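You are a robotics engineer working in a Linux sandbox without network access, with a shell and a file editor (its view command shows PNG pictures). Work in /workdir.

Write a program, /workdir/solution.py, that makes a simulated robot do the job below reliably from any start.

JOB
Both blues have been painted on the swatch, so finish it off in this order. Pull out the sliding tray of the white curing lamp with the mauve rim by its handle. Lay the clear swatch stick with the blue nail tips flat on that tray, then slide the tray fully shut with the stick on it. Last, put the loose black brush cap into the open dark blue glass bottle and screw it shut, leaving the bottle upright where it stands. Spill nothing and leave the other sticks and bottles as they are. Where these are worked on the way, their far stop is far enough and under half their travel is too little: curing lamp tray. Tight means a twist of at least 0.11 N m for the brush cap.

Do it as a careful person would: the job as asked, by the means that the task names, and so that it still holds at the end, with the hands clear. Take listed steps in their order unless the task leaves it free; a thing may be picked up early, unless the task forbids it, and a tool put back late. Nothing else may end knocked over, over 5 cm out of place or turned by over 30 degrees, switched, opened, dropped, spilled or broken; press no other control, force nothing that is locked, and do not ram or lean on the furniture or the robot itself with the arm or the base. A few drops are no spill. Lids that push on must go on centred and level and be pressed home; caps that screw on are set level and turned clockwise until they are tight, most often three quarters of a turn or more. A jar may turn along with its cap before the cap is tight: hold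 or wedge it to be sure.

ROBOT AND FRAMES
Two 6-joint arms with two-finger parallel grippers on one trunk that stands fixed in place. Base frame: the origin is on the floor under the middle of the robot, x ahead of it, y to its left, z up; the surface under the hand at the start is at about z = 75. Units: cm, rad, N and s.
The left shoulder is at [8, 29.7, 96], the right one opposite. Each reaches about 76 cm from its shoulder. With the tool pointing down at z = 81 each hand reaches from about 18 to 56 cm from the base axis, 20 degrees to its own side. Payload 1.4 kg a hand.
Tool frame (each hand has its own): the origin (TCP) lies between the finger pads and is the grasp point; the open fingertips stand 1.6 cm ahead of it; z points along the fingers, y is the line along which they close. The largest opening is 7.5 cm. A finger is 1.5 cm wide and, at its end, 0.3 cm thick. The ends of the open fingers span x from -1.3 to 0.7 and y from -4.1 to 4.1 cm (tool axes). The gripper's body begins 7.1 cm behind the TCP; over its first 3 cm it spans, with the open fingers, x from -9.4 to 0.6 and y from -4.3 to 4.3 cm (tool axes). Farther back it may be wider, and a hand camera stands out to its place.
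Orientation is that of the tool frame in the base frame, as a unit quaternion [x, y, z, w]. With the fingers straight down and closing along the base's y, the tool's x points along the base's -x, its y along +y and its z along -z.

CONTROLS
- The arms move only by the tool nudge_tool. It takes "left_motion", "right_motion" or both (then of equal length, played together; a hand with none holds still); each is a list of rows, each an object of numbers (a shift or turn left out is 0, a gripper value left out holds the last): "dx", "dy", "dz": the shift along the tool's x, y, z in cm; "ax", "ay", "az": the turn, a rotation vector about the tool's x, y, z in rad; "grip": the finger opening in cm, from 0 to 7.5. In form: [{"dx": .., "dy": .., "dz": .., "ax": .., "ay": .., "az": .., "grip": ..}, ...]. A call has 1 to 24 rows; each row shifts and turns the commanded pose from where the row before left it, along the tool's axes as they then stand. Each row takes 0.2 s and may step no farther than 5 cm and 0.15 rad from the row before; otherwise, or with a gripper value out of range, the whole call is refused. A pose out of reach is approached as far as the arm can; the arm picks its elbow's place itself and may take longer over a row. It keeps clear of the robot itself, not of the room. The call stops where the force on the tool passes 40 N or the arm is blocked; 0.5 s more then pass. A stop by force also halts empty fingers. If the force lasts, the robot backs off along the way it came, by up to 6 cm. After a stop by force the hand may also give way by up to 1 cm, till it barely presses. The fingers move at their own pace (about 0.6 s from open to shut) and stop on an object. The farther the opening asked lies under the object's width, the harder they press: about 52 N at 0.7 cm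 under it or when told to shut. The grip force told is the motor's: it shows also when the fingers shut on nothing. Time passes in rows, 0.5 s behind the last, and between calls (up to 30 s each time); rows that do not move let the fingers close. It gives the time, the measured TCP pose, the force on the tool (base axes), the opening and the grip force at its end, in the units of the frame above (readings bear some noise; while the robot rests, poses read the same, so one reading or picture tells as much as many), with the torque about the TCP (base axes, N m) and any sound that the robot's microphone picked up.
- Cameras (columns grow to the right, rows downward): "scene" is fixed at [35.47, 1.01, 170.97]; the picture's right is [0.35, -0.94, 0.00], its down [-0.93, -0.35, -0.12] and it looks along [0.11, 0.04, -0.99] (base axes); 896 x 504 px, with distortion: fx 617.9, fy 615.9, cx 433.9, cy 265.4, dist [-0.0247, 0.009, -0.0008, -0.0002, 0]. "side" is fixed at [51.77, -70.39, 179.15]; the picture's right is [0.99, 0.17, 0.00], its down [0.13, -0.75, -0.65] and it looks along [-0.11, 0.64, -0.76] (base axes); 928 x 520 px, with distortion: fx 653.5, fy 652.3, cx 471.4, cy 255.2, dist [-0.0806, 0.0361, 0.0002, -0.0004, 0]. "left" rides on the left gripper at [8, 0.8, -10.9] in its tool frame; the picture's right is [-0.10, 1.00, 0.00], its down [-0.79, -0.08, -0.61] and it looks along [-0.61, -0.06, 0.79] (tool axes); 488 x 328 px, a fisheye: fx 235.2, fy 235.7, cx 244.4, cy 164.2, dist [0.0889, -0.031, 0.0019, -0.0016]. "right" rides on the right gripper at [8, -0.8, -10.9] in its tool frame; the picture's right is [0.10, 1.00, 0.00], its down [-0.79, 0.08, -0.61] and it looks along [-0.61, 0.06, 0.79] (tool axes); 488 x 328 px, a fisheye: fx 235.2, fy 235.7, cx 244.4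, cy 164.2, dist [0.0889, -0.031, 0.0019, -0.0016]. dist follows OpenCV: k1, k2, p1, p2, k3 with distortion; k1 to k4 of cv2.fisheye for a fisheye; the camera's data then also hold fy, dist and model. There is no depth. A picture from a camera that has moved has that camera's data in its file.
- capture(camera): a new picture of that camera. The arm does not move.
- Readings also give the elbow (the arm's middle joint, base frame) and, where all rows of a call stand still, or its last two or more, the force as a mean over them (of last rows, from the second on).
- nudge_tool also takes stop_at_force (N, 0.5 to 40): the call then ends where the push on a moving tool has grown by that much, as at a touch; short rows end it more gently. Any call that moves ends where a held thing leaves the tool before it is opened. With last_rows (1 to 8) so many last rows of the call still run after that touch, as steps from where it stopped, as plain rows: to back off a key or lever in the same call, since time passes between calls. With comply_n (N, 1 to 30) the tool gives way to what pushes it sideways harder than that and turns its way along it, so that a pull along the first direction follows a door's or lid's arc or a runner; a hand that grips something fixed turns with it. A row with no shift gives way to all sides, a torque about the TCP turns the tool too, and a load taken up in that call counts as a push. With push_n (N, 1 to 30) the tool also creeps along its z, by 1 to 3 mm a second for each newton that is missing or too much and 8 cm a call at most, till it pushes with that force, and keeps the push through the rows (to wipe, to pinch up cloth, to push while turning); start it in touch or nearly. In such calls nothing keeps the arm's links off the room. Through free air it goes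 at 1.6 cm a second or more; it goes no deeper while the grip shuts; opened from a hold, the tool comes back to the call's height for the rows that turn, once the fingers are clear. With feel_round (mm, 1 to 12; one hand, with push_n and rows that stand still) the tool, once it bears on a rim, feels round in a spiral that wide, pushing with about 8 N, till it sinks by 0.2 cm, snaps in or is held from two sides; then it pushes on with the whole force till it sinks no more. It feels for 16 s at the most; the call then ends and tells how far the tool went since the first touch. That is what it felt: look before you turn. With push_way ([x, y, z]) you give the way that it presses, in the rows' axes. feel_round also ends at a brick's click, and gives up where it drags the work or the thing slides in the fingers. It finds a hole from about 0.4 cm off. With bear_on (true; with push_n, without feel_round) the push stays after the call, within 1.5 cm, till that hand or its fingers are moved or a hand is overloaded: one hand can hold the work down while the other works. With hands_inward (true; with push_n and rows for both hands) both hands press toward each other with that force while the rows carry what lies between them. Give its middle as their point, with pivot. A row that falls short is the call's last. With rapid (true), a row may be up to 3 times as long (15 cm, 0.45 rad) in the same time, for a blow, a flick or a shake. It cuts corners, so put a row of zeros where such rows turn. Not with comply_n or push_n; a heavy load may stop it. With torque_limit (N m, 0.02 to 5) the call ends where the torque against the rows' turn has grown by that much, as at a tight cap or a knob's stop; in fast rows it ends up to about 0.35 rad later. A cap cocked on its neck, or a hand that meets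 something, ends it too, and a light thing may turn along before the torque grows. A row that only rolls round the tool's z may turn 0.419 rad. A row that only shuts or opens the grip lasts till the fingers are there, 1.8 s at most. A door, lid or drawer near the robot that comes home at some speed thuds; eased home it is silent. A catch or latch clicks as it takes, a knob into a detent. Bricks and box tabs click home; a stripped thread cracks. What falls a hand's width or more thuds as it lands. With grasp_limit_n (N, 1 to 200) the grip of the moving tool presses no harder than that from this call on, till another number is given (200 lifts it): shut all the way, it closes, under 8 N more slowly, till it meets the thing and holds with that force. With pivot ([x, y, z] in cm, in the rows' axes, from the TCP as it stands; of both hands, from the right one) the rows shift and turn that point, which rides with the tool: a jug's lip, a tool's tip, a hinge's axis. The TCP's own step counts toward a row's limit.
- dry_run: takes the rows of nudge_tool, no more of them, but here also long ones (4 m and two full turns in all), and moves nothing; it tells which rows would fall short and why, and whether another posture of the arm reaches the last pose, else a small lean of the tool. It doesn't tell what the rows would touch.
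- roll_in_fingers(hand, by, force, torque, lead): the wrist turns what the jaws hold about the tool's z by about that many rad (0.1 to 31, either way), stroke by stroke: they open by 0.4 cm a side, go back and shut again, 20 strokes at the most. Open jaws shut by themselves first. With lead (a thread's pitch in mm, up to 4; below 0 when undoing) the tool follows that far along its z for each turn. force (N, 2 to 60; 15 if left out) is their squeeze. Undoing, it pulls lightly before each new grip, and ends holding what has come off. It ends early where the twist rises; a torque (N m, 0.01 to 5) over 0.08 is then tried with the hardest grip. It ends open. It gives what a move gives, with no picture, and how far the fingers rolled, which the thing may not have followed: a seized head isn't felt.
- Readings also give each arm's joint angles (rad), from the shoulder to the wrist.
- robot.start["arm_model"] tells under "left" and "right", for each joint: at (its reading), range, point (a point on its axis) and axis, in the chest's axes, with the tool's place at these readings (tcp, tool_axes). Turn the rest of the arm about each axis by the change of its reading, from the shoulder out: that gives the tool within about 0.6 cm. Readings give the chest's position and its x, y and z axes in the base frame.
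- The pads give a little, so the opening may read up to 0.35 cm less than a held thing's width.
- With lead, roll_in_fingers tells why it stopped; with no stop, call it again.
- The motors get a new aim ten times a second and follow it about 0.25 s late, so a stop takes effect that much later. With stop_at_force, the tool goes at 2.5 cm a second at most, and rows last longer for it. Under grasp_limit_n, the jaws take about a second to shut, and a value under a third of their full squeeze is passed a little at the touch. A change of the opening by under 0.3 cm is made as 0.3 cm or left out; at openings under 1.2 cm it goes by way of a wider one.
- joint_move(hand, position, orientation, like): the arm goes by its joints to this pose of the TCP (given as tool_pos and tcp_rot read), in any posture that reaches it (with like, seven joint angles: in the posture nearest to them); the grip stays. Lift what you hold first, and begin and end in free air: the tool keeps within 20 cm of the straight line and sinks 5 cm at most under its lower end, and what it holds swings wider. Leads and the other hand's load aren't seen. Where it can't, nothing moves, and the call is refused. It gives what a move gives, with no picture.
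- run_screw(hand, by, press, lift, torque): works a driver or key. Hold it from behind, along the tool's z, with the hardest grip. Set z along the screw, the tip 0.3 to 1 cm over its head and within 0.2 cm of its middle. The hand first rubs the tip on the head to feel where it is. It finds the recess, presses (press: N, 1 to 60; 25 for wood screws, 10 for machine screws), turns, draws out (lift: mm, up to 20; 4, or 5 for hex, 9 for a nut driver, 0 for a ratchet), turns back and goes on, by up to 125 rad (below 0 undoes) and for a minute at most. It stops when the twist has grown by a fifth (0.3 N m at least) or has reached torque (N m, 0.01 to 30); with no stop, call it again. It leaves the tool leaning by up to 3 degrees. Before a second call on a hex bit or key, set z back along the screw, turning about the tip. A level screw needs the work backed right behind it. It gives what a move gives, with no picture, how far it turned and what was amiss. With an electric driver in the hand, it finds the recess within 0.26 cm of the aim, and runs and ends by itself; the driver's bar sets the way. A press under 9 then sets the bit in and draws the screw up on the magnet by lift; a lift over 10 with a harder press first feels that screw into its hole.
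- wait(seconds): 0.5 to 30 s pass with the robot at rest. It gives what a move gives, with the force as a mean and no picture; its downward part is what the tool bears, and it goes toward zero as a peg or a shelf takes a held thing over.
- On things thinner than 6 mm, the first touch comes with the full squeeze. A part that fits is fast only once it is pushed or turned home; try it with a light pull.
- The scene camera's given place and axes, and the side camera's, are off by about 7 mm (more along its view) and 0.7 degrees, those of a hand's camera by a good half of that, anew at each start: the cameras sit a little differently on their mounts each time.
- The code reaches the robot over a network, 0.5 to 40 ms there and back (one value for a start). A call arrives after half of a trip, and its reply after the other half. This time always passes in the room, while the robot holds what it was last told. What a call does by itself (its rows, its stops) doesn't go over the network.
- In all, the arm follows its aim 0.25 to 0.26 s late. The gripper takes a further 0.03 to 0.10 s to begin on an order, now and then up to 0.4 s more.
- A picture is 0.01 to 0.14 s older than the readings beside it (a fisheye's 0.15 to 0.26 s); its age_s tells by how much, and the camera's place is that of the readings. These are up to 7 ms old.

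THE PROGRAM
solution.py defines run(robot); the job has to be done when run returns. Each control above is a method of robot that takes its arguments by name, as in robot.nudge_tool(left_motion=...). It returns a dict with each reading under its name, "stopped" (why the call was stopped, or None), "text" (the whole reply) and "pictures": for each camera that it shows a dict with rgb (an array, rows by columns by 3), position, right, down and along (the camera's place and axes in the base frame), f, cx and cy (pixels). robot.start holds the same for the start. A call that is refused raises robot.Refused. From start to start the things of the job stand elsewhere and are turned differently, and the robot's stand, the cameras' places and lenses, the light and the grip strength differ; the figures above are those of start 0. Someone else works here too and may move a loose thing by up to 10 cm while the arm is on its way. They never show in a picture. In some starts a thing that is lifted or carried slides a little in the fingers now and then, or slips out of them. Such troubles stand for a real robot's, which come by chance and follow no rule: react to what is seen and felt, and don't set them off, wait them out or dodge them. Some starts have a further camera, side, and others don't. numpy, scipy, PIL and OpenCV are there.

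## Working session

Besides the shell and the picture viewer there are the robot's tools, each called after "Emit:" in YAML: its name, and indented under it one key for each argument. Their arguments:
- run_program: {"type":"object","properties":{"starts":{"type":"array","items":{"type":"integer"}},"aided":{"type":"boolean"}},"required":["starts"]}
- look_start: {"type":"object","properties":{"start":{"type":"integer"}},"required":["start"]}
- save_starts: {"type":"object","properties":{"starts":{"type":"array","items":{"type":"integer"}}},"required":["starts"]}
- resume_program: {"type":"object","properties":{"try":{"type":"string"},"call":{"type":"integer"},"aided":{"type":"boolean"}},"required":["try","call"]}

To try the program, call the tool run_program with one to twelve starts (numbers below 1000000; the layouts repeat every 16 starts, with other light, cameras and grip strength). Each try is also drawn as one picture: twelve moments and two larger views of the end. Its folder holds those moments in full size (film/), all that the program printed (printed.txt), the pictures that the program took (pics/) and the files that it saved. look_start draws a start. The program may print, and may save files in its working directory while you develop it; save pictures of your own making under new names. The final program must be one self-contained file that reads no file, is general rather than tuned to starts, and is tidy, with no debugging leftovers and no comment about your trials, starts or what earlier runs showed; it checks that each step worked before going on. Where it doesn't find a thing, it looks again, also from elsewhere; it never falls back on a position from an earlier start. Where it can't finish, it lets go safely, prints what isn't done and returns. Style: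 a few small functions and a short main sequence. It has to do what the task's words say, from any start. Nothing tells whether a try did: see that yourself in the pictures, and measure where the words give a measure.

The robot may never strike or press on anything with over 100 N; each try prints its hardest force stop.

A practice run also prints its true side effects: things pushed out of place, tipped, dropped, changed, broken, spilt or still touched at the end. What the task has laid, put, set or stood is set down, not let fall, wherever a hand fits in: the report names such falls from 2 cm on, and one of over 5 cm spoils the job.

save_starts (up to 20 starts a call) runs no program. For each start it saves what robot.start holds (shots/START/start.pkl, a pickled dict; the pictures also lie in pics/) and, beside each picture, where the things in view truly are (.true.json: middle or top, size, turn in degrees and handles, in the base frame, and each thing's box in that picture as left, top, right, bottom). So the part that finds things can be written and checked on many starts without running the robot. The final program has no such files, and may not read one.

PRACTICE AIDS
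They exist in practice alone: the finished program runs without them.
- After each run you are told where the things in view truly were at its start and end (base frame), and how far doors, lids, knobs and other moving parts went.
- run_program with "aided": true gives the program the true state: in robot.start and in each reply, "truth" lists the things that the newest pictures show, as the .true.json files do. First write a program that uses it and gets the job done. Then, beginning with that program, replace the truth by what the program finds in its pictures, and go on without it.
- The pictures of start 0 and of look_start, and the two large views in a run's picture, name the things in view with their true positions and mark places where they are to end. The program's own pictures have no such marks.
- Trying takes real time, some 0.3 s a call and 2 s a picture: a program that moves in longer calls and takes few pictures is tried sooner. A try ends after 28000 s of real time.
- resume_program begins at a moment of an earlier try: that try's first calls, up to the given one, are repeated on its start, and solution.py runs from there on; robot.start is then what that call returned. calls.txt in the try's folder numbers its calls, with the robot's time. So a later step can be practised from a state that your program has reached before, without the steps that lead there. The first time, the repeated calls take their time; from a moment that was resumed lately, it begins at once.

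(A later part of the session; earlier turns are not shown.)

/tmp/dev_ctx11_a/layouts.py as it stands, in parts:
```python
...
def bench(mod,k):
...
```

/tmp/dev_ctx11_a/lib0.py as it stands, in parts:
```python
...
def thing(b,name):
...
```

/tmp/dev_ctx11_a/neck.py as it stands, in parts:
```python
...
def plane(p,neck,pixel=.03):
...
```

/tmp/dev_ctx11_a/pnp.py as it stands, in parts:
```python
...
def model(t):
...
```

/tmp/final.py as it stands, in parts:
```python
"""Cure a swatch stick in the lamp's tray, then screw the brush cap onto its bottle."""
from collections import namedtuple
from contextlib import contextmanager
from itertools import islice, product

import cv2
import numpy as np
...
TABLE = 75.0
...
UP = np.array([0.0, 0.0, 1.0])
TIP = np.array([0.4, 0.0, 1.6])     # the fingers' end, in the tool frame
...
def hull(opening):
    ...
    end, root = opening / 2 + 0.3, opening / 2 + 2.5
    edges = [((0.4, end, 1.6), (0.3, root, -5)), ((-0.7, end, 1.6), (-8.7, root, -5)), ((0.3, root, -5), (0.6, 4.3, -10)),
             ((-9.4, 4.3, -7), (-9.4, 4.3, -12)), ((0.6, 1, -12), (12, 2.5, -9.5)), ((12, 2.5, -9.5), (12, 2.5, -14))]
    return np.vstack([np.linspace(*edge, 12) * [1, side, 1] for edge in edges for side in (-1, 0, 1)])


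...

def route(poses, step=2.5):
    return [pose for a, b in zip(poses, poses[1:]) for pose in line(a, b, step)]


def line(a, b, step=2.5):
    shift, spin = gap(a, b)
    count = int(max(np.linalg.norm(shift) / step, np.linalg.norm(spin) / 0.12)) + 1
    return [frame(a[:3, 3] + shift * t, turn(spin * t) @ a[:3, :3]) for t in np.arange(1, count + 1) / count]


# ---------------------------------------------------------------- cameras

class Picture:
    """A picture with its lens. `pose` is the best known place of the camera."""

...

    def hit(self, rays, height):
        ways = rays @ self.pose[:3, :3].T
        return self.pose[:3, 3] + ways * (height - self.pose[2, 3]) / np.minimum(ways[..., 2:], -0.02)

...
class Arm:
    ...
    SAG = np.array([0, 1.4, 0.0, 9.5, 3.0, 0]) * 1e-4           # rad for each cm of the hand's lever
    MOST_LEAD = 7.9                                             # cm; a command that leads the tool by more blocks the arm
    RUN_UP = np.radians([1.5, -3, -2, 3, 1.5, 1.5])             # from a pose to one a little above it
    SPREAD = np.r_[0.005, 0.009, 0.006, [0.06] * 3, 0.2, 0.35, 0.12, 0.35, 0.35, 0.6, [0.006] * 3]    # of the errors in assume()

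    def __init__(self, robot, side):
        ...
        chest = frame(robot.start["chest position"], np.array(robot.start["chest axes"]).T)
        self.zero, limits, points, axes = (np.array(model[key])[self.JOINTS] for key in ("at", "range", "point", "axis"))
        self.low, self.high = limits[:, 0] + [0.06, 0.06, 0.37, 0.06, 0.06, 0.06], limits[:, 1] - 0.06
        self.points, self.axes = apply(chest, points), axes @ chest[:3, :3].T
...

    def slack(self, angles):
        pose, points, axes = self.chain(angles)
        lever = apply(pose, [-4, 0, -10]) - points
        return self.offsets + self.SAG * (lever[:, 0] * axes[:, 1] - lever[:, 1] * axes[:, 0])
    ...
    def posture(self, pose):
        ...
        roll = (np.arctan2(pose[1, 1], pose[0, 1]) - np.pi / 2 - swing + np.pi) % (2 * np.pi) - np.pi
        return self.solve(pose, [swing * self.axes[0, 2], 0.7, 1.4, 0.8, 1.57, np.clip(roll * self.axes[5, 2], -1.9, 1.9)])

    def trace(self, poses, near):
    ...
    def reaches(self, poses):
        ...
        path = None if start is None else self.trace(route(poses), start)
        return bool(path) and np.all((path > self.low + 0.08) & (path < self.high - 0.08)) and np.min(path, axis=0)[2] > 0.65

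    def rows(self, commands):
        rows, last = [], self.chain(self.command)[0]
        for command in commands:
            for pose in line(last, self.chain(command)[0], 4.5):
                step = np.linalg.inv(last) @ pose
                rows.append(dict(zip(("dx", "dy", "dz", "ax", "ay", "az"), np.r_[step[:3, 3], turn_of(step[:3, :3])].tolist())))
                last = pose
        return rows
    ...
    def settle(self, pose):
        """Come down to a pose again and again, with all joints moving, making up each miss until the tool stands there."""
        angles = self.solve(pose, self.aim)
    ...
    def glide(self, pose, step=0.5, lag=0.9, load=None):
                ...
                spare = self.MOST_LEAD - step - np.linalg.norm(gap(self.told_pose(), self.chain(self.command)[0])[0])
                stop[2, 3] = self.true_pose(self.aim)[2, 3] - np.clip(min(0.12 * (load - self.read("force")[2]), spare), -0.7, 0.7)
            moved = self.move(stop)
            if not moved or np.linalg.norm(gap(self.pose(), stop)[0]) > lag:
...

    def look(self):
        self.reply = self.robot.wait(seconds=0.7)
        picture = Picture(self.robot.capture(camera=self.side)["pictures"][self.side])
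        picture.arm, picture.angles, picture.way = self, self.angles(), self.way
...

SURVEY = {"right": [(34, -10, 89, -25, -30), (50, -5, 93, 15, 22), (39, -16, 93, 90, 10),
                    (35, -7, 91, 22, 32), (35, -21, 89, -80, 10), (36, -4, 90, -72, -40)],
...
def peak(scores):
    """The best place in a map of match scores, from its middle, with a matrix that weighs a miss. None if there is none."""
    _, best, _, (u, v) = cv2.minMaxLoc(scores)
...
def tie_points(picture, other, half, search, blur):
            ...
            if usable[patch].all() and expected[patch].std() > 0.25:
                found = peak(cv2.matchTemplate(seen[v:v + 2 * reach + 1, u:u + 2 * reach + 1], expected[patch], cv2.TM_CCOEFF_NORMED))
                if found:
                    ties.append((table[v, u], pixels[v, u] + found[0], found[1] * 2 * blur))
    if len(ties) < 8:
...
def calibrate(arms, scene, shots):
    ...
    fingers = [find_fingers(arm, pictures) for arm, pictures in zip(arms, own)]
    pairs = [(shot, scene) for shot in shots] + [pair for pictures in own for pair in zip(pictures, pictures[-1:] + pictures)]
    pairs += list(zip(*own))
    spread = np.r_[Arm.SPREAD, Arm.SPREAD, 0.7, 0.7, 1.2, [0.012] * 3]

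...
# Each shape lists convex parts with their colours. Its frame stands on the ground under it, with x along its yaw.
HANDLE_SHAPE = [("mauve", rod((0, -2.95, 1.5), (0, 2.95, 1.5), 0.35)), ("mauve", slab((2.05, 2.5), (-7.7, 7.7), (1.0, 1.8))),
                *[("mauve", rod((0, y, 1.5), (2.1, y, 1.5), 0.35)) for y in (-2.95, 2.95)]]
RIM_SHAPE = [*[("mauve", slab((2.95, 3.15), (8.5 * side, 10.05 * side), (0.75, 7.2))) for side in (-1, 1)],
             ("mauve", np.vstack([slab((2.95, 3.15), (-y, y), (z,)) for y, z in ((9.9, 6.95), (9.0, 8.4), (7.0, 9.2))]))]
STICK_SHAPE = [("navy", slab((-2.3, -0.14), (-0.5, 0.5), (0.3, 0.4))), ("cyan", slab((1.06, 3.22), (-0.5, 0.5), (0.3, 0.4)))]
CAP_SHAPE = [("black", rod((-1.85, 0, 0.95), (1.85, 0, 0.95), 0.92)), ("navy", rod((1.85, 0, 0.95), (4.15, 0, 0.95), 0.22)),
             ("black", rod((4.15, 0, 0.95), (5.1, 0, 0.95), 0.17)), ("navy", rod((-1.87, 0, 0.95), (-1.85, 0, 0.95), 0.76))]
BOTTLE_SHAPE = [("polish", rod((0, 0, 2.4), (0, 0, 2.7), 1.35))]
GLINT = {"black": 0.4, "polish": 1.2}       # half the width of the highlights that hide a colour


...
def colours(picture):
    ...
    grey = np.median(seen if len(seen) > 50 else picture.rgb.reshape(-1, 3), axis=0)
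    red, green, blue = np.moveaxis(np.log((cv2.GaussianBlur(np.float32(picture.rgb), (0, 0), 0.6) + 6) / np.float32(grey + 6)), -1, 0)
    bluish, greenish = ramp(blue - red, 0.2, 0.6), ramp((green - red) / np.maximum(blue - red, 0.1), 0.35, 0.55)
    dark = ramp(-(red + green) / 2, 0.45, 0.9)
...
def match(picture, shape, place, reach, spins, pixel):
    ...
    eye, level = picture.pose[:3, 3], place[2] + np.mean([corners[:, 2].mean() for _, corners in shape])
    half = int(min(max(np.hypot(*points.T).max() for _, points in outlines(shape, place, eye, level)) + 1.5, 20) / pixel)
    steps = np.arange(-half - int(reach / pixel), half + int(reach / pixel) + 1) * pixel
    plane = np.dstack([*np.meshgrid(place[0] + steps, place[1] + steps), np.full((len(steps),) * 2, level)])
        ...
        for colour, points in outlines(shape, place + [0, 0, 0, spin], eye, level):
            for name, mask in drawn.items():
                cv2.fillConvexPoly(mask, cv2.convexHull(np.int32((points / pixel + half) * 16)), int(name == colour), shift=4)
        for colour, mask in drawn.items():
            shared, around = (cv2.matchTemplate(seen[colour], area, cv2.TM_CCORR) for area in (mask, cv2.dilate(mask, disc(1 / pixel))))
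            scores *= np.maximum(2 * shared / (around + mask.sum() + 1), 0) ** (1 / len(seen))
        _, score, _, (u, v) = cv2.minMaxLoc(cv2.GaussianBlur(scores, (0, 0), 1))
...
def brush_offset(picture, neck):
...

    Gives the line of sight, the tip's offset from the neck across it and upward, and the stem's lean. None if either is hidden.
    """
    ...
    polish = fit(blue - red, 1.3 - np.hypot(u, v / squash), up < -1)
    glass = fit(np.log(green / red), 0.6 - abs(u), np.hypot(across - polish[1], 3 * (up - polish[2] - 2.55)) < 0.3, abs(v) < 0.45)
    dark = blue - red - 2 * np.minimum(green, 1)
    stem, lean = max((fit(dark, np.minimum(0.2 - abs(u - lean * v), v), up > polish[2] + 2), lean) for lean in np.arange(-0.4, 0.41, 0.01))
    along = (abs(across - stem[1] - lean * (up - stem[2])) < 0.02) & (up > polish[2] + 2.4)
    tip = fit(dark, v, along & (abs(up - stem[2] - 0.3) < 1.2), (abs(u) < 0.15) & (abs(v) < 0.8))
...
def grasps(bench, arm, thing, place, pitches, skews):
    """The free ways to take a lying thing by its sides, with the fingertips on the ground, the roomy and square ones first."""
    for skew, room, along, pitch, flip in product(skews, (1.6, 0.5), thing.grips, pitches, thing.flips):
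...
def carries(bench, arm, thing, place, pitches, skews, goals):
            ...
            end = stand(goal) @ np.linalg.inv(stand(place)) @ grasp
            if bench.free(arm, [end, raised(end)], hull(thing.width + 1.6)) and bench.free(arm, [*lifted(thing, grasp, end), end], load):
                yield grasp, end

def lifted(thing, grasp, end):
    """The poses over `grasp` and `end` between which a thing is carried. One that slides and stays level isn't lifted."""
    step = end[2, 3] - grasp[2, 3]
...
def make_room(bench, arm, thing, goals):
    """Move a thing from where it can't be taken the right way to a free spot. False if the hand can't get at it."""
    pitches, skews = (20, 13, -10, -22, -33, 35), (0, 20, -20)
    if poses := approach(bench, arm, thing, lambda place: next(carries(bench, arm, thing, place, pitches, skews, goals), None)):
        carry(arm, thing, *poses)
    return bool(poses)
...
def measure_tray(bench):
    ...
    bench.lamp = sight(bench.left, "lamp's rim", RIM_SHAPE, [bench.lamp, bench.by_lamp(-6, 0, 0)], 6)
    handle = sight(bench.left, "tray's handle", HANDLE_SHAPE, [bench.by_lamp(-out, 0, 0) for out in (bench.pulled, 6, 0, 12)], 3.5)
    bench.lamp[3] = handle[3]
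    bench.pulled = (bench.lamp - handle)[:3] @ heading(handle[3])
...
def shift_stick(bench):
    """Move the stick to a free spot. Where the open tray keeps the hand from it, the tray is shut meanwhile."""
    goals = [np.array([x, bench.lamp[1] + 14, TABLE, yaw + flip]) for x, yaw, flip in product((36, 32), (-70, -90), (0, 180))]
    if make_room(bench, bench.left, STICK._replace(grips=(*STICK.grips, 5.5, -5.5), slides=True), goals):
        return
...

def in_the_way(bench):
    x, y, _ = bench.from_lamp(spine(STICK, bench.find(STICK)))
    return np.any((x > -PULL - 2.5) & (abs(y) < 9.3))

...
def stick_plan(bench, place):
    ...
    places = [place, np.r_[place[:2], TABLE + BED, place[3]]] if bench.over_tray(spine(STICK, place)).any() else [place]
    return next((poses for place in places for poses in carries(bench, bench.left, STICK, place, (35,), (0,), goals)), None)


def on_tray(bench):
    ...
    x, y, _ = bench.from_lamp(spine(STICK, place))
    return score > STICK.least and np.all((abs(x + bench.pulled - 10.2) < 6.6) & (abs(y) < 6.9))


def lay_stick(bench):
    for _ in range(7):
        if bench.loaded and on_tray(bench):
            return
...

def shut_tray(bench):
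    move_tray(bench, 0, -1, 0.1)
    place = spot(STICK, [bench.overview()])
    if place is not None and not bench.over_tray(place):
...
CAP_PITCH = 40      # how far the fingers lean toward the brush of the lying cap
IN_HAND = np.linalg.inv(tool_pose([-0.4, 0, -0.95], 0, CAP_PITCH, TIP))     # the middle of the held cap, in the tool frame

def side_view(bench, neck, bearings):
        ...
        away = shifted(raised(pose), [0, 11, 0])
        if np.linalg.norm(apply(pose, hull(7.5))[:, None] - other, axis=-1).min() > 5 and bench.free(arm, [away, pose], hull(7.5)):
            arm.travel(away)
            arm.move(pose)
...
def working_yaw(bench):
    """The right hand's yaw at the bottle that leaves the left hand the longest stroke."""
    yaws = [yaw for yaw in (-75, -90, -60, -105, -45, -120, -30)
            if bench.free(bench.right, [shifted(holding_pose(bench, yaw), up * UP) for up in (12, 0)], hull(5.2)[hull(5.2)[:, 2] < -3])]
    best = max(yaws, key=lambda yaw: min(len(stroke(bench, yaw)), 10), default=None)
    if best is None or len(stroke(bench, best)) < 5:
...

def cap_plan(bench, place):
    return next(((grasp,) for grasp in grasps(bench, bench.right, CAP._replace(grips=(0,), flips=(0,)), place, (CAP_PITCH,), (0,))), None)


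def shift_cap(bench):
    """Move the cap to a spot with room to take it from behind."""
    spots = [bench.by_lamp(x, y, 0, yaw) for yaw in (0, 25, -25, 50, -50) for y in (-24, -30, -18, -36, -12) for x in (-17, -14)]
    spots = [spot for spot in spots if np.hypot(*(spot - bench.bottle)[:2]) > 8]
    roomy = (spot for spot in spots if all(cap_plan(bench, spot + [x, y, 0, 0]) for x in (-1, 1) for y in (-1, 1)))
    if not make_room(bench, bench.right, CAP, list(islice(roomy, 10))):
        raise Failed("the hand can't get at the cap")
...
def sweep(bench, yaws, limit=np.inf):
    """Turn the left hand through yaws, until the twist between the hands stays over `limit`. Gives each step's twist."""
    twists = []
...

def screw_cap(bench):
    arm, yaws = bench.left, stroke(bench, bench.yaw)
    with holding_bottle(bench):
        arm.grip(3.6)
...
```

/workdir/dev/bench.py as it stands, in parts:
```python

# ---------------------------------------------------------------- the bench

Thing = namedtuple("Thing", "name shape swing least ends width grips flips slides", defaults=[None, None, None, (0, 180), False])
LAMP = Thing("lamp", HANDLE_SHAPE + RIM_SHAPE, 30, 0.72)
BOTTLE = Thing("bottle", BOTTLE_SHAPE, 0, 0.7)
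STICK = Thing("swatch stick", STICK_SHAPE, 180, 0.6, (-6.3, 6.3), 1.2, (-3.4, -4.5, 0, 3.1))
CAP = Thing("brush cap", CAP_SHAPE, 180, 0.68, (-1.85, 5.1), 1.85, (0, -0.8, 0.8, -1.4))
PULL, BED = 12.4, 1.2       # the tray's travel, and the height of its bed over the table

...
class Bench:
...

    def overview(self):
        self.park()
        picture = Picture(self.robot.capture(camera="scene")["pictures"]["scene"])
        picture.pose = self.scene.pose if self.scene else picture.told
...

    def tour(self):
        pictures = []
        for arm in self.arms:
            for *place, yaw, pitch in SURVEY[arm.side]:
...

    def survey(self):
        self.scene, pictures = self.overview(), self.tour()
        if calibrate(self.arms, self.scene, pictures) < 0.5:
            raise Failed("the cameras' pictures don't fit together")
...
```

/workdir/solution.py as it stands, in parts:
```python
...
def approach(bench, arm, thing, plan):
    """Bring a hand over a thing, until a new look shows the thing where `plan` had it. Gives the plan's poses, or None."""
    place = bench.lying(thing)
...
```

```bash
cd /workdir && cp -r dev /tmp/dev_ctx11_b && python3 - <<'P'
def edit(name, pairs):
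    s=open(f'dev/{name}.py').read()
    for a,b in pairs:
        assert s.count(a)==1,(name,s.count(a),a)
        s=s.replace(a,b)
    open(f'dev/{name}.py','w').write(s)

edit('core',[
("""    edges = [((0.4, end, 1.6), (0.3, root, -5)), ((-0.7, end, 1.6), (-8.7, root, -5)), ((0.3, root, -5), (0.6, 4.3, -10)),
             ((-9.4, 4.3, -7), (-9.4, 4.3, -12)), ((0.6, 1, -12), (12, 2.5, -9.5)), ((12, 2.5, -9.5), (12, 2.5, -14))]
""","""    edges = [((0.4, end, 1.6), (0.3, root, -5)), ((-0.7, end, 1.6), (-8.7, root, -5)),
             ((0.3, root, -5), (0.6, 4.3, -10)), ((-9.4, 4.3, -7), (-9.4, 4.3, -12)),
             ((0.6, 1, -12), (12, 2.5, -9.5)), ((12, 2.5, -9.5), (12, 2.5, -14))]
"""),
("# cm; a command that leads the tool by more blocks the arm","# cm that a command may lead the tool"),
("""    SPREAD = np.r_[0.005, 0.009, 0.006, [0.06] * 3, 0.2, 0.35, 0.12, 0.35, 0.35, 0.6, [0.006] * 3]    # of the errors in assume()
""","""    SPREAD = np.r_[0.005, 0.009, 0.006, [0.06] * 3,             # the likely size of each error in assume()
                   0.2, 0.35, 0.12, 0.35, 0.35, 0.6, [0.006] * 3]
"""),
("""        self.zero, limits, points, axes = (np.array(model[key])[self.JOINTS] for key in ("at", "range", "point", "axis"))
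""","""        self.zero, limits, points, axes = (np.take(model[key], self.JOINTS, 0)
                                           for key in ("at", "range", "point", "axis"))
"""),
("""        return self.solve(pose, [swing * self.axes[0, 2], 0.7, 1.4, 0.8, 1.57, np.clip(roll * self.axes[5, 2], -1.9, 1.9)])
""","""        guess = [swing * self.axes[0, 2], 0.7, 1.4, 0.8, 1.57, np.clip(roll * self.axes[5, 2], -1.9, 1.9)]
        return self.solve(pose, guess)
"""),
("""        return bool(path) and np.all((path > self.low + 0.08) & (path < self.high - 0.08)) and np.min(path, axis=0)[2] > 0.65
""","""        if not path:
            return False
        lowest, highest = np.min(path, axis=0), np.max(path, axis=0)
        return np.all((lowest > self.low + 0.08) & (highest < self.high - 0.08)) and lowest[2] > 0.65
"""),
("""    def rows(self, commands):
""","""    def rows(self, commands):
        \"\"\"The rows that lead the commanded pose through joint angles.\"\"\"
"""),
("""                rows.append(dict(zip(("dx", "dy", "dz", "ax", "ay", "az"), np.r_[step[:3, 3], turn_of(step[:3, :3])].tolist())))
""","""                values = np.r_[step[:3, 3], turn_of(step[:3, :3])].tolist()
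                rows.append(dict(zip(("dx", "dy", "dz", "ax", "ay", "az"), values)))
"""),
("Come down to a pose again and again, with all joints moving, making up each miss until the tool stands there.",
 "Come down to a pose again and again, all joints moving, making up each miss until the tool is there."),
("""                stop[2, 3] = self.true_pose(self.aim)[2, 3] - np.clip(min(0.12 * (load - self.read("force")[2]), spare), -0.7, 0.7)
""","""                deeper = min(0.12 * (load - self.read("force")[2]), spare)
                stop[2, 3] = self.true_pose(self.aim)[2, 3] - np.clip(deeper, -0.7, 0.7)
"""),
("""    def slack(self, angles):
""","""    def slack(self, angles):
        \"\"\"How far each link stands from its joint's reading.\"\"\"
"""),
("""    def look(self):
""","""    def look(self):
        \"\"\"A picture from the hand's camera, once the arm is at rest.\"\"\"
"""),
("""def route(poses, step=2.5):
    return [pose for a, b in zip(poses, poses[1:]) for pose in line(a, b, step)]


def line(a, b, step=2.5):
    shift, spin = gap(a, b)
    count = int(max(np.linalg.norm(shift) / step, np.linalg.norm(spin) / 0.12)) + 1
    return [frame(a[:3, 3] + shift * t, turn(spin * t) @ a[:3, :3]) for t in np.arange(1, count + 1) / count]
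""","""def line(a, b, step=2.5):
    \"\"\"Poses on the straight way from a to b, without a.\"\"\"
    shift, spin = gap(a, b)
    count = int(max(np.linalg.norm(shift) / step, np.linalg.norm(spin) / 0.12)) + 1
    return [frame(a[:3, 3] + shift * t, turn(spin * t) @ a[:3, :3]) for t in np.arange(1, count + 1) / count]


def route(poses, step=2.5):
    return [pose for a, b in zip(poses, poses[1:]) for pose in line(a, b, step)]
"""),
("""    def hit(self, rays, height):
""","""    def hit(self, rays, height):
        \"\"\"Where rays of this camera meet a level plane.\"\"\"
"""),
])

edit('calib',[
("The best place in a map of match scores, from its middle, with a matrix that weighs a miss. None if there is none.",
 "The best place in a map of match scores, from its middle, with a matrix that weighs a miss. Or None."),
("""                found = peak(cv2.matchTemplate(seen[v:v + 2 * reach + 1, u:u + 2 * reach + 1], expected[patch], cv2.TM_CCOEFF_NORMED))
                if found:
""","""                window = seen[v:v + 2 * reach + 1, u:u + 2 * reach + 1]
                if found := peak(cv2.matchTemplate(window, expected[patch], cv2.TM_CCOEFF_NORMED)):
"""),
("""    pairs = [(shot, scene) for shot in shots] + [pair for pictures in own for pair in zip(pictures, pictures[-1:] + pictures)]
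    pairs += list(zip(*own))
""","""    in_turn = [pair for pictures in own for pair in zip(pictures, pictures[-1:] + pictures)]
    pairs = [(shot, scene) for shot in shots] + in_turn + list(zip(*own))
"""),
("""SURVEY = {""","""# The poses from which each hand looks over the table: x, y, z, yaw and pitch.
SURVEY = {"""),
])

edit('see',[
("""HANDLE_SHAPE = [("mauve", rod((0, -2.95, 1.5), (0, 2.95, 1.5), 0.35)), ("mauve", slab((2.05, 2.5), (-7.7, 7.7), (1.0, 1.8))),
                *[""","""HANDLE_SHAPE = [("mauve", rod((0, -2.95, 1.5), (0, 2.95, 1.5), 0.35)),
                ("mauve", slab((2.05, 2.5), (-7.7, 7.7), (1.0, 1.8))),
                *["""),
("""np.vstack([slab((2.95, 3.15), (-y, y), (z,)) for y, z in ((9.9, 6.95), (9.0, 8.4), (7.0, 9.2))]))]""",
 """np.vstack([slab((2.95, 3.15), (-y, y), (z,)) for y, z in ((9.9, 6.95), (9, 8.4), (7, 9.2))]))]"""),
("""(0.3, 0.4))), ("cyan",""","""(0.3, 0.4))),
               ("cyan","""),
("""CAP_SHAPE = [("black", rod((-1.85, 0, 0.95), (1.85, 0, 0.95), 0.92)), ("navy", rod((1.85, 0, 0.95), (4.15, 0, 0.95), 0.22)),
             ("black", rod((4.15, 0, 0.95), (5.1, 0, 0.95), 0.17)), ("navy", rod((-1.87, 0, 0.95), (-1.85, 0, 0.95), 0.76))]
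""","""CAP_SHAPE = [("black", rod((-1.85, 0, 0.95), (1.85, 0, 0.95), 0.92)),
             ("navy", rod((1.85, 0, 0.95), (4.15, 0, 0.95), 0.22)),
             ("black", rod((4.15, 0, 0.95), (5.1, 0, 0.95), 0.17)),
             ("navy", rod((-1.87, 0, 0.95), (-1.85, 0, 0.95), 0.76))]
"""),
("""    red, green, blue = np.moveaxis(np.log((cv2.GaussianBlur(np.float32(picture.rgb), (0, 0), 0.6) + 6) / np.float32(grey + 6)), -1, 0)
""","""    smooth = cv2.GaussianBlur(np.float32(picture.rgb), (0, 0), 0.6)
    red, green, blue = np.moveaxis(np.log((smooth + 6) / np.float32(grey + 6)), -1, 0)
"""),
("""    half = int(min(max(np.hypot(*points.T).max() for _, points in outlines(shape, place, eye, level)) + 1.5, 20) / pixel)
""","""    radius = max(np.hypot(*points.T).max() for _, points in outlines(shape, place, eye, level))
    half = int(min(radius + 1.5, 20) / pixel)
"""),
("""            for name, mask in drawn.items():
                cv2.fillConvexPoly(mask, cv2.convexHull(np.int32((points / pixel + half) * 16)), int(name == colour), shift=4)
""","""            outline = cv2.convexHull(np.int32((points / pixel + half) * 16))
            for name, mask in drawn.items():
                cv2.fillConvexPoly(mask, outline, int(name == colour), shift=4)
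"""),
("""            shared, around = (cv2.matchTemplate(seen[colour], area, cv2.TM_CCORR) for area in (mask, cv2.dilate(mask, disc(1 / pixel))))
""","""            shared = cv2.matchTemplate(seen[colour], mask, cv2.TM_CCORR)
            around = cv2.matchTemplate(seen[colour], cv2.dilate(mask, disc(1 / pixel)), cv2.TM_CCORR)
"""),
("Gives the line of sight, the tip's offset from the neck across it and upward, and the stem's lean. None if either is hidden.",
 "Gives the line of sight, the tip's offset from the neck across it and upward, and the stem's lean. Or None."),
("""    glass = fit(np.log(green / red), 0.6 - abs(u), np.hypot(across - polish[1], 3 * (up - polish[2] - 2.55)) < 0.3, abs(v) < 0.45)
""","""    over_polish = np.hypot(across - polish[1], 3 * (up - polish[2] - 2.55)) < 0.3
    glass = fit(np.log(green / red), 0.6 - abs(u), over_polish, abs(v) < 0.45)
"""),
("""up > polish[2] + 2), lean) for lean in np.arange(-0.4, 0.41, 0.01))""","""up > polish[2] + 2), lean)
                     for lean in np.arange(-0.4, 0.41, 0.01))"""),
])

edit('bench',[
("""Thing = namedtuple("Thing", "name shape swing least ends width grips flips slides", defaults=[None, None, None, (0, 180), False])
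LAMP = Thing("lamp", HANDLE_SHAPE + RIM_SHAPE, 30, 0.72)
BOTTLE = Thing("bottle", BOTTLE_SHAPE, 0, 0.7)
STICK = Thing("swatch stick", STICK_SHAPE, 180, 0.6, (-6.3, 6.3), 1.2, (-3.4, -4.5, 0, 3.1))
CAP = Thing("brush cap", CAP_SHAPE, 180, 0.68, (-1.85, 5.1), 1.85, (0, -0.8, 0.8, -1.4))
""","""class Thing(NamedTuple):
    name: str
    shape: list
    least: float                # the least fit that counts as seeing it
    swing: int = 180            # how far it may be turned, in degrees
    ends: tuple = ()            # of a lying thing, along its x
    width: float = 0.0
    grips: tuple = ()           # where along its x it may be taken, the best place first
    flips: tuple = (0, 180)     # the hand's yaws against its own
    slides: bool = False        # whether it is to be moved without lifting it


LAMP = Thing("lamp", HANDLE_SHAPE + RIM_SHAPE, 0.72, swing=30)
BOTTLE = Thing("bottle", BOTTLE_SHAPE, 0.7, swing=0)
STICK = Thing("swatch stick", STICK_SHAPE, 0.6, ends=(-6.3, 6.3), width=1.2, grips=(-3.4, -4.5, 0, 3.1))
CAP = Thing("brush cap", CAP_SHAPE, 0.68, ends=(-1.85, 5.1), width=1.85, grips=(0, -0.8, 0.8, -1.4))
"""),
("""    def overview(self):
""","""    def overview(self):
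        \"\"\"A picture from the fixed camera, with the hands out of the way.\"\"\"
"""),
("""    def tour(self):
""","""    def tour(self):
        \"\"\"Pictures of the table from many sides, taken by the hands.\"\"\"
"""),
("""    def survey(self):
""","""    def survey(self):
        \"\"\"Calibrate the arms and the cameras, and find the lamp and the bottle.\"\"\"
"""),
])
edit('core',[("from collections import namedtuple\nfrom contextlib import contextmanager\nfrom itertools import islice, product\n",
              "from contextlib import contextmanager\nfrom itertools import islice, product\nfrom typing import NamedTuple\n")])
s=open('dev/bench.py').read().replace("the bench\n\nclass Thing","the bench\n\nclass Thing"); open('dev/bench.py','w').write(s)

edit('job1',[
("The free ways to take a lying thing by its sides, with the fingertips on the ground, the roomy and square ones first.",
 "The free ways to take a lying thing by its sides, fingertips on the ground; roomy and square ones first."),
("""            if bench.free(arm, [end, raised(end)], hull(thing.width + 1.6)) and bench.free(arm, [*lifted(thing, grasp, end), end], load):
""","""            way_back, way_there = [end, raised(end)], [*lifted(thing, grasp, end), end]
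            if bench.free(arm, way_back, hull(thing.width + 1.6)) and bench.free(arm, way_there, load):
"""),
("The poses over `grasp` and `end` between which a thing is carried. One that slides and stays level isn't lifted.",
 "The poses over `grasp` and `end` between which a thing is carried."),
("Bring a hand over a thing, until a new look shows the thing where `plan` had it. Gives the plan's poses, or None.",
 "Bring a hand over a thing until a new look shows it where `plan` had it. Gives the plan's poses, or None."),
("""    pitches, skews = (20, 13, -10, -22, -33, 35), (0, 20, -20)
    if poses := approach(bench, arm, thing, lambda place: next(carries(bench, arm, thing, place, pitches, skews, goals), None)):
""","""    def plan(place):
        return next(carries(bench, arm, thing, place, (20, 13, -10, -22, -33, 35), (0, 20, -20), goals), None)

    if poses := approach(bench, arm, thing, plan):
"""),
("""    handle = sight(bench.left, "tray's handle", HANDLE_SHAPE, [bench.by_lamp(-out, 0, 0) for out in (bench.pulled, 6, 0, 12)], 3.5)
""","""    places = [bench.by_lamp(-out, 0, 0) for out in (bench.pulled, 6, 0, 12)]
    handle = sight(bench.left, "tray's handle", HANDLE_SHAPE, places, 3.5)
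"""),
("""    goals = [np.array([x, bench.lamp[1] + 14, TABLE, yaw + flip]) for x, yaw, flip in product((36, 32), (-70, -90), (0, 180))]
""","""    goals = [np.array([x, bench.lamp[1] + 14, TABLE, yaw]) for x in (36, 32) for yaw in (-70, 110, -90, 90)]
"""),
("""    return next((poses for place in places for poses in carries(bench, bench.left, STICK, place, (35,), (0,), goals)), None)
""","""    plans = (poses for place in places for poses in carries(bench, bench.left, STICK, place, (35,), (0,), goals))
    return next(plans, None)
"""),
("np.all((abs(x + bench.pulled - 10.2) < 6.6) & (abs(y) < 6.9))","np.all((abs(x + bench.pulled - 10.4) < 7.3) & (abs(y) < 7.5))"),
("""def in_the_way(bench):
""","""def in_the_way(bench):
    \"\"\"Whether the stick lies where the tray will come out.\"\"\"
"""),
("""def lay_stick(bench):
""","""def lay_stick(bench):
    \"\"\"Carry the stick onto the open tray, until it is seen to lie there.\"\"\"
"""),
("""def shut_tray(bench):
""","""def shut_tray(bench):
    \"\"\"Push the tray home, and look that the stick wasn't left outside.\"\"\"
"""),
])

edit('job2',[
("""IN_HAND = np.linalg.inv(tool_pose([-0.4, 0, -0.95], 0, CAP_PITCH, TIP))     # the middle of the held cap, in the tool frame""",
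 """IN_HAND = np.linalg.inv(tool_pose([-0.4, 0, -0.95], 0, CAP_PITCH, TIP))     # the held cap's middle, in the tool frame"""),
("""        if np.linalg.norm(apply(pose, hull(7.5))[:, None] - other, axis=-1).min() > 5 and bench.free(arm, [away, pose], hull(7.5)):
""","""        apart = np.linalg.norm(apply(pose, hull(7.5))[:, None] - other, axis=-1).min()
        if apart > 5 and bench.free(arm, [away, pose], hull(7.5)):
"""),
("""    yaws = [yaw for yaw in (-75, -90, -60, -105, -45, -120, -30)
            if bench.free(bench.right, [shifted(holding_pose(bench, yaw), up * UP) for up in (12, 0)], hull(5.2)[hull(5.2)[:, 2] < -3])]
""","""    palm = hull(5.2)[hull(5.2)[:, 2] < -3]
    yaws = [yaw for yaw in (-75, -90, -60, -105, -45, -120, -30)
            if bench.free(bench.right, [shifted(holding_pose(bench, yaw), up * UP) for up in (12, 0)], palm)]
"""),
("""def cap_plan(bench, place):
    return next(((grasp,) for grasp in grasps(bench, bench.right, CAP._replace(grips=(0,), flips=(0,)), place, (CAP_PITCH,), (0,))), None)
""","""def cap_plan(bench, place):
    \"\"\"How to take the cap by its middle from behind, so that it can be turned upright.\"\"\"
    from_behind = CAP._replace(grips=(0,), flips=(0,))
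    return next(((grasp,) for grasp in grasps(bench, bench.right, from_behind, place, (CAP_PITCH,), (0,))), None)
"""),
("""    spots = [bench.by_lamp(x, y, 0, yaw) for yaw in (0, 25, -25, 50, -50) for y in (-24, -30, -18, -36, -12) for x in (-17, -14)]
    spots = [spot for spot in spots if np.hypot(*(spot - bench.bottle)[:2]) > 8]
    roomy = (spot for spot in spots if all(cap_plan(bench, spot + [x, y, 0, 0]) for x in (-1, 1) for y in (-1, 1)))
""","""    goals = [bench.by_lamp(x, y, 0, yaw)
             for yaw, y, x in product((0, 25, -25, 50, -50), (-24, -30, -18, -36, -12), (-17, -14))]
    roomy = (goal for goal in goals if np.hypot(*(goal - bench.bottle)[:2]) > 8
             and all(cap_plan(bench, goal + [x, y, 0, 0]) for x in (-1, 1) for y in (-1, 1)))
"""),
("Turn the left hand through yaws, until the twist between the hands stays over `limit`. Gives each step's twist.",
 "Turn the left hand through yaws until the twist between the hands stays over `limit`. Gives the twists."),
("""def screw_cap(bench):
""","""def screw_cap(bench):
    \"\"\"Screw the cap tight with the left hand while the right hand holds the bottle.\"\"\"
"""),
])
P
python3 final.py; python3 dev/lint.py; awk 'length>120{print FNR": "$0}' solution.py; sed -n '/^def calibrate/,/^# ---/p' solution.py
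```

```text
1269 lines; longest 120
long calibrate 36
long brush_offset 30
unused def run
unused def __init__
unused def __init__
unused def __init__
undefined set()
lines >120: 0  >130: 0
def calibrate(arms, scene, shots):
    """Find the arms' joint offsets and all cameras' places from how their pictures fit together on the table top.

    Gives the share of the hands' pictures that agree with the result.
    """
    own = [[shot for shot in shots if shot.arm is arm] for arm in arms]
    fingers = [find_fingers(arm, pictures) for arm, pictures in zip(arms, own)]
    in_turn = [pair for pictures in own for pair in zip(pictures, pictures[-1:] + pictures)]
    pairs = [(shot, scene) for shot in shots] + in_turn + list(zip(*own))
    spread = np.r_[Arm.SPREAD, Arm.SPREAD, 0.7, 0.7, 1.2, [0.012] * 3]

    def misses(errors, ties):
        *own_errors, mount = np.split(errors * spread, [15, 30])
        for arm, values in zip(arms, own_errors):
            arm.assume(values)
        scene.pose = scene.told @ frame(mount[:3], turn(mount[3:]))
        for shot in shots:
            shot.pose = shot.arm.true_pose(shot.angles, shot.way) @ shot.arm.camera
        return [np.einsum("nij,nj->ni", weights, picture.project(other.hit(rays, TABLE)) - found)
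                for picture, other, rays, found, weights in ties]

    def cost(errors, ties, scale):
        miss = np.vstack(misses(errors, ties))
        size = np.linalg.norm(miss, axis=1, keepdims=True) / scale + 1e-9
        tips = [pictures[0].project(apply(pictures[0].pose @ np.linalg.inv(arm.camera), points)) - pixels
                for arm, pictures, (points, pixels) in zip(arms, own, fingers)]
        return np.r_[(0.3 * miss * np.sqrt(np.log1p(size ** 2)) / size).ravel(), 2 * np.ravel(tips), errors]

    errors = np.zeros(36)
    for half, search, blur, scales in ((20, 32, 2.0, (20, 6)), (14, 12, 1.5, (3,)), (10, 4, 1.2, (1,))):
        ties = [tie for pair in pairs if (tie := tie_points(*pair, half, search, blur))]
        if not ties:
            return 0.0
        for scale in scales:
            errors = least_squares(cost, errors, args=(ties, scale), max_nfev=12, ftol=1e-4).x
    agreeing = [(np.linalg.norm(miss, axis=1) < 1.5).sum() for miss in misses(errors, ties)]
    return np.mean([sum(count for count, tie in zip(agreeing, ties) if shot in tie[:2]) > 40 for shot in shots])


# ---------------------------------------------------------------- finding things
```

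```bash
cd /workdir && cp solution.py /tmp/solution_v1.py && md5sum solution.py && grep -n "note(\|keep(\|tr(\|truth\|open(\|pickle" solution.py; tail -28 solution.py
```

```text
9dc09992306d85265ead8f6119620c64  solution.py
614:    if not hasattr(picture, "colours"):
        finally:
            arm.back_off(3.6, 5)
            arm.park()


# ---------------------------------------------------------------- the job

def attempt(bench, step):
    """Try a step up to four times, each time from a fresh look. True if it worked."""
    for _ in range(4):
        try:
            step(bench)
            return True
        except (Failed, bench.robot.Refused) as reason:
            print(f"{step.__name__}: {reason}")
    return False


def run(robot):
    bench = Bench(robot)
    steps = {"look over the bench": Bench.survey, "shut the stick into the lamp": load_lamp,
             "put the cap into the bottle": seat_cap, "screw the cap tight": screw_cap}
    for name, step in list(steps.items()):
        if not attempt(bench, step):
            break
        del steps[name]
    attempt(bench, Bench.park)
    print("Not done: " + ", ".join(steps) if steps else "Done.")
```

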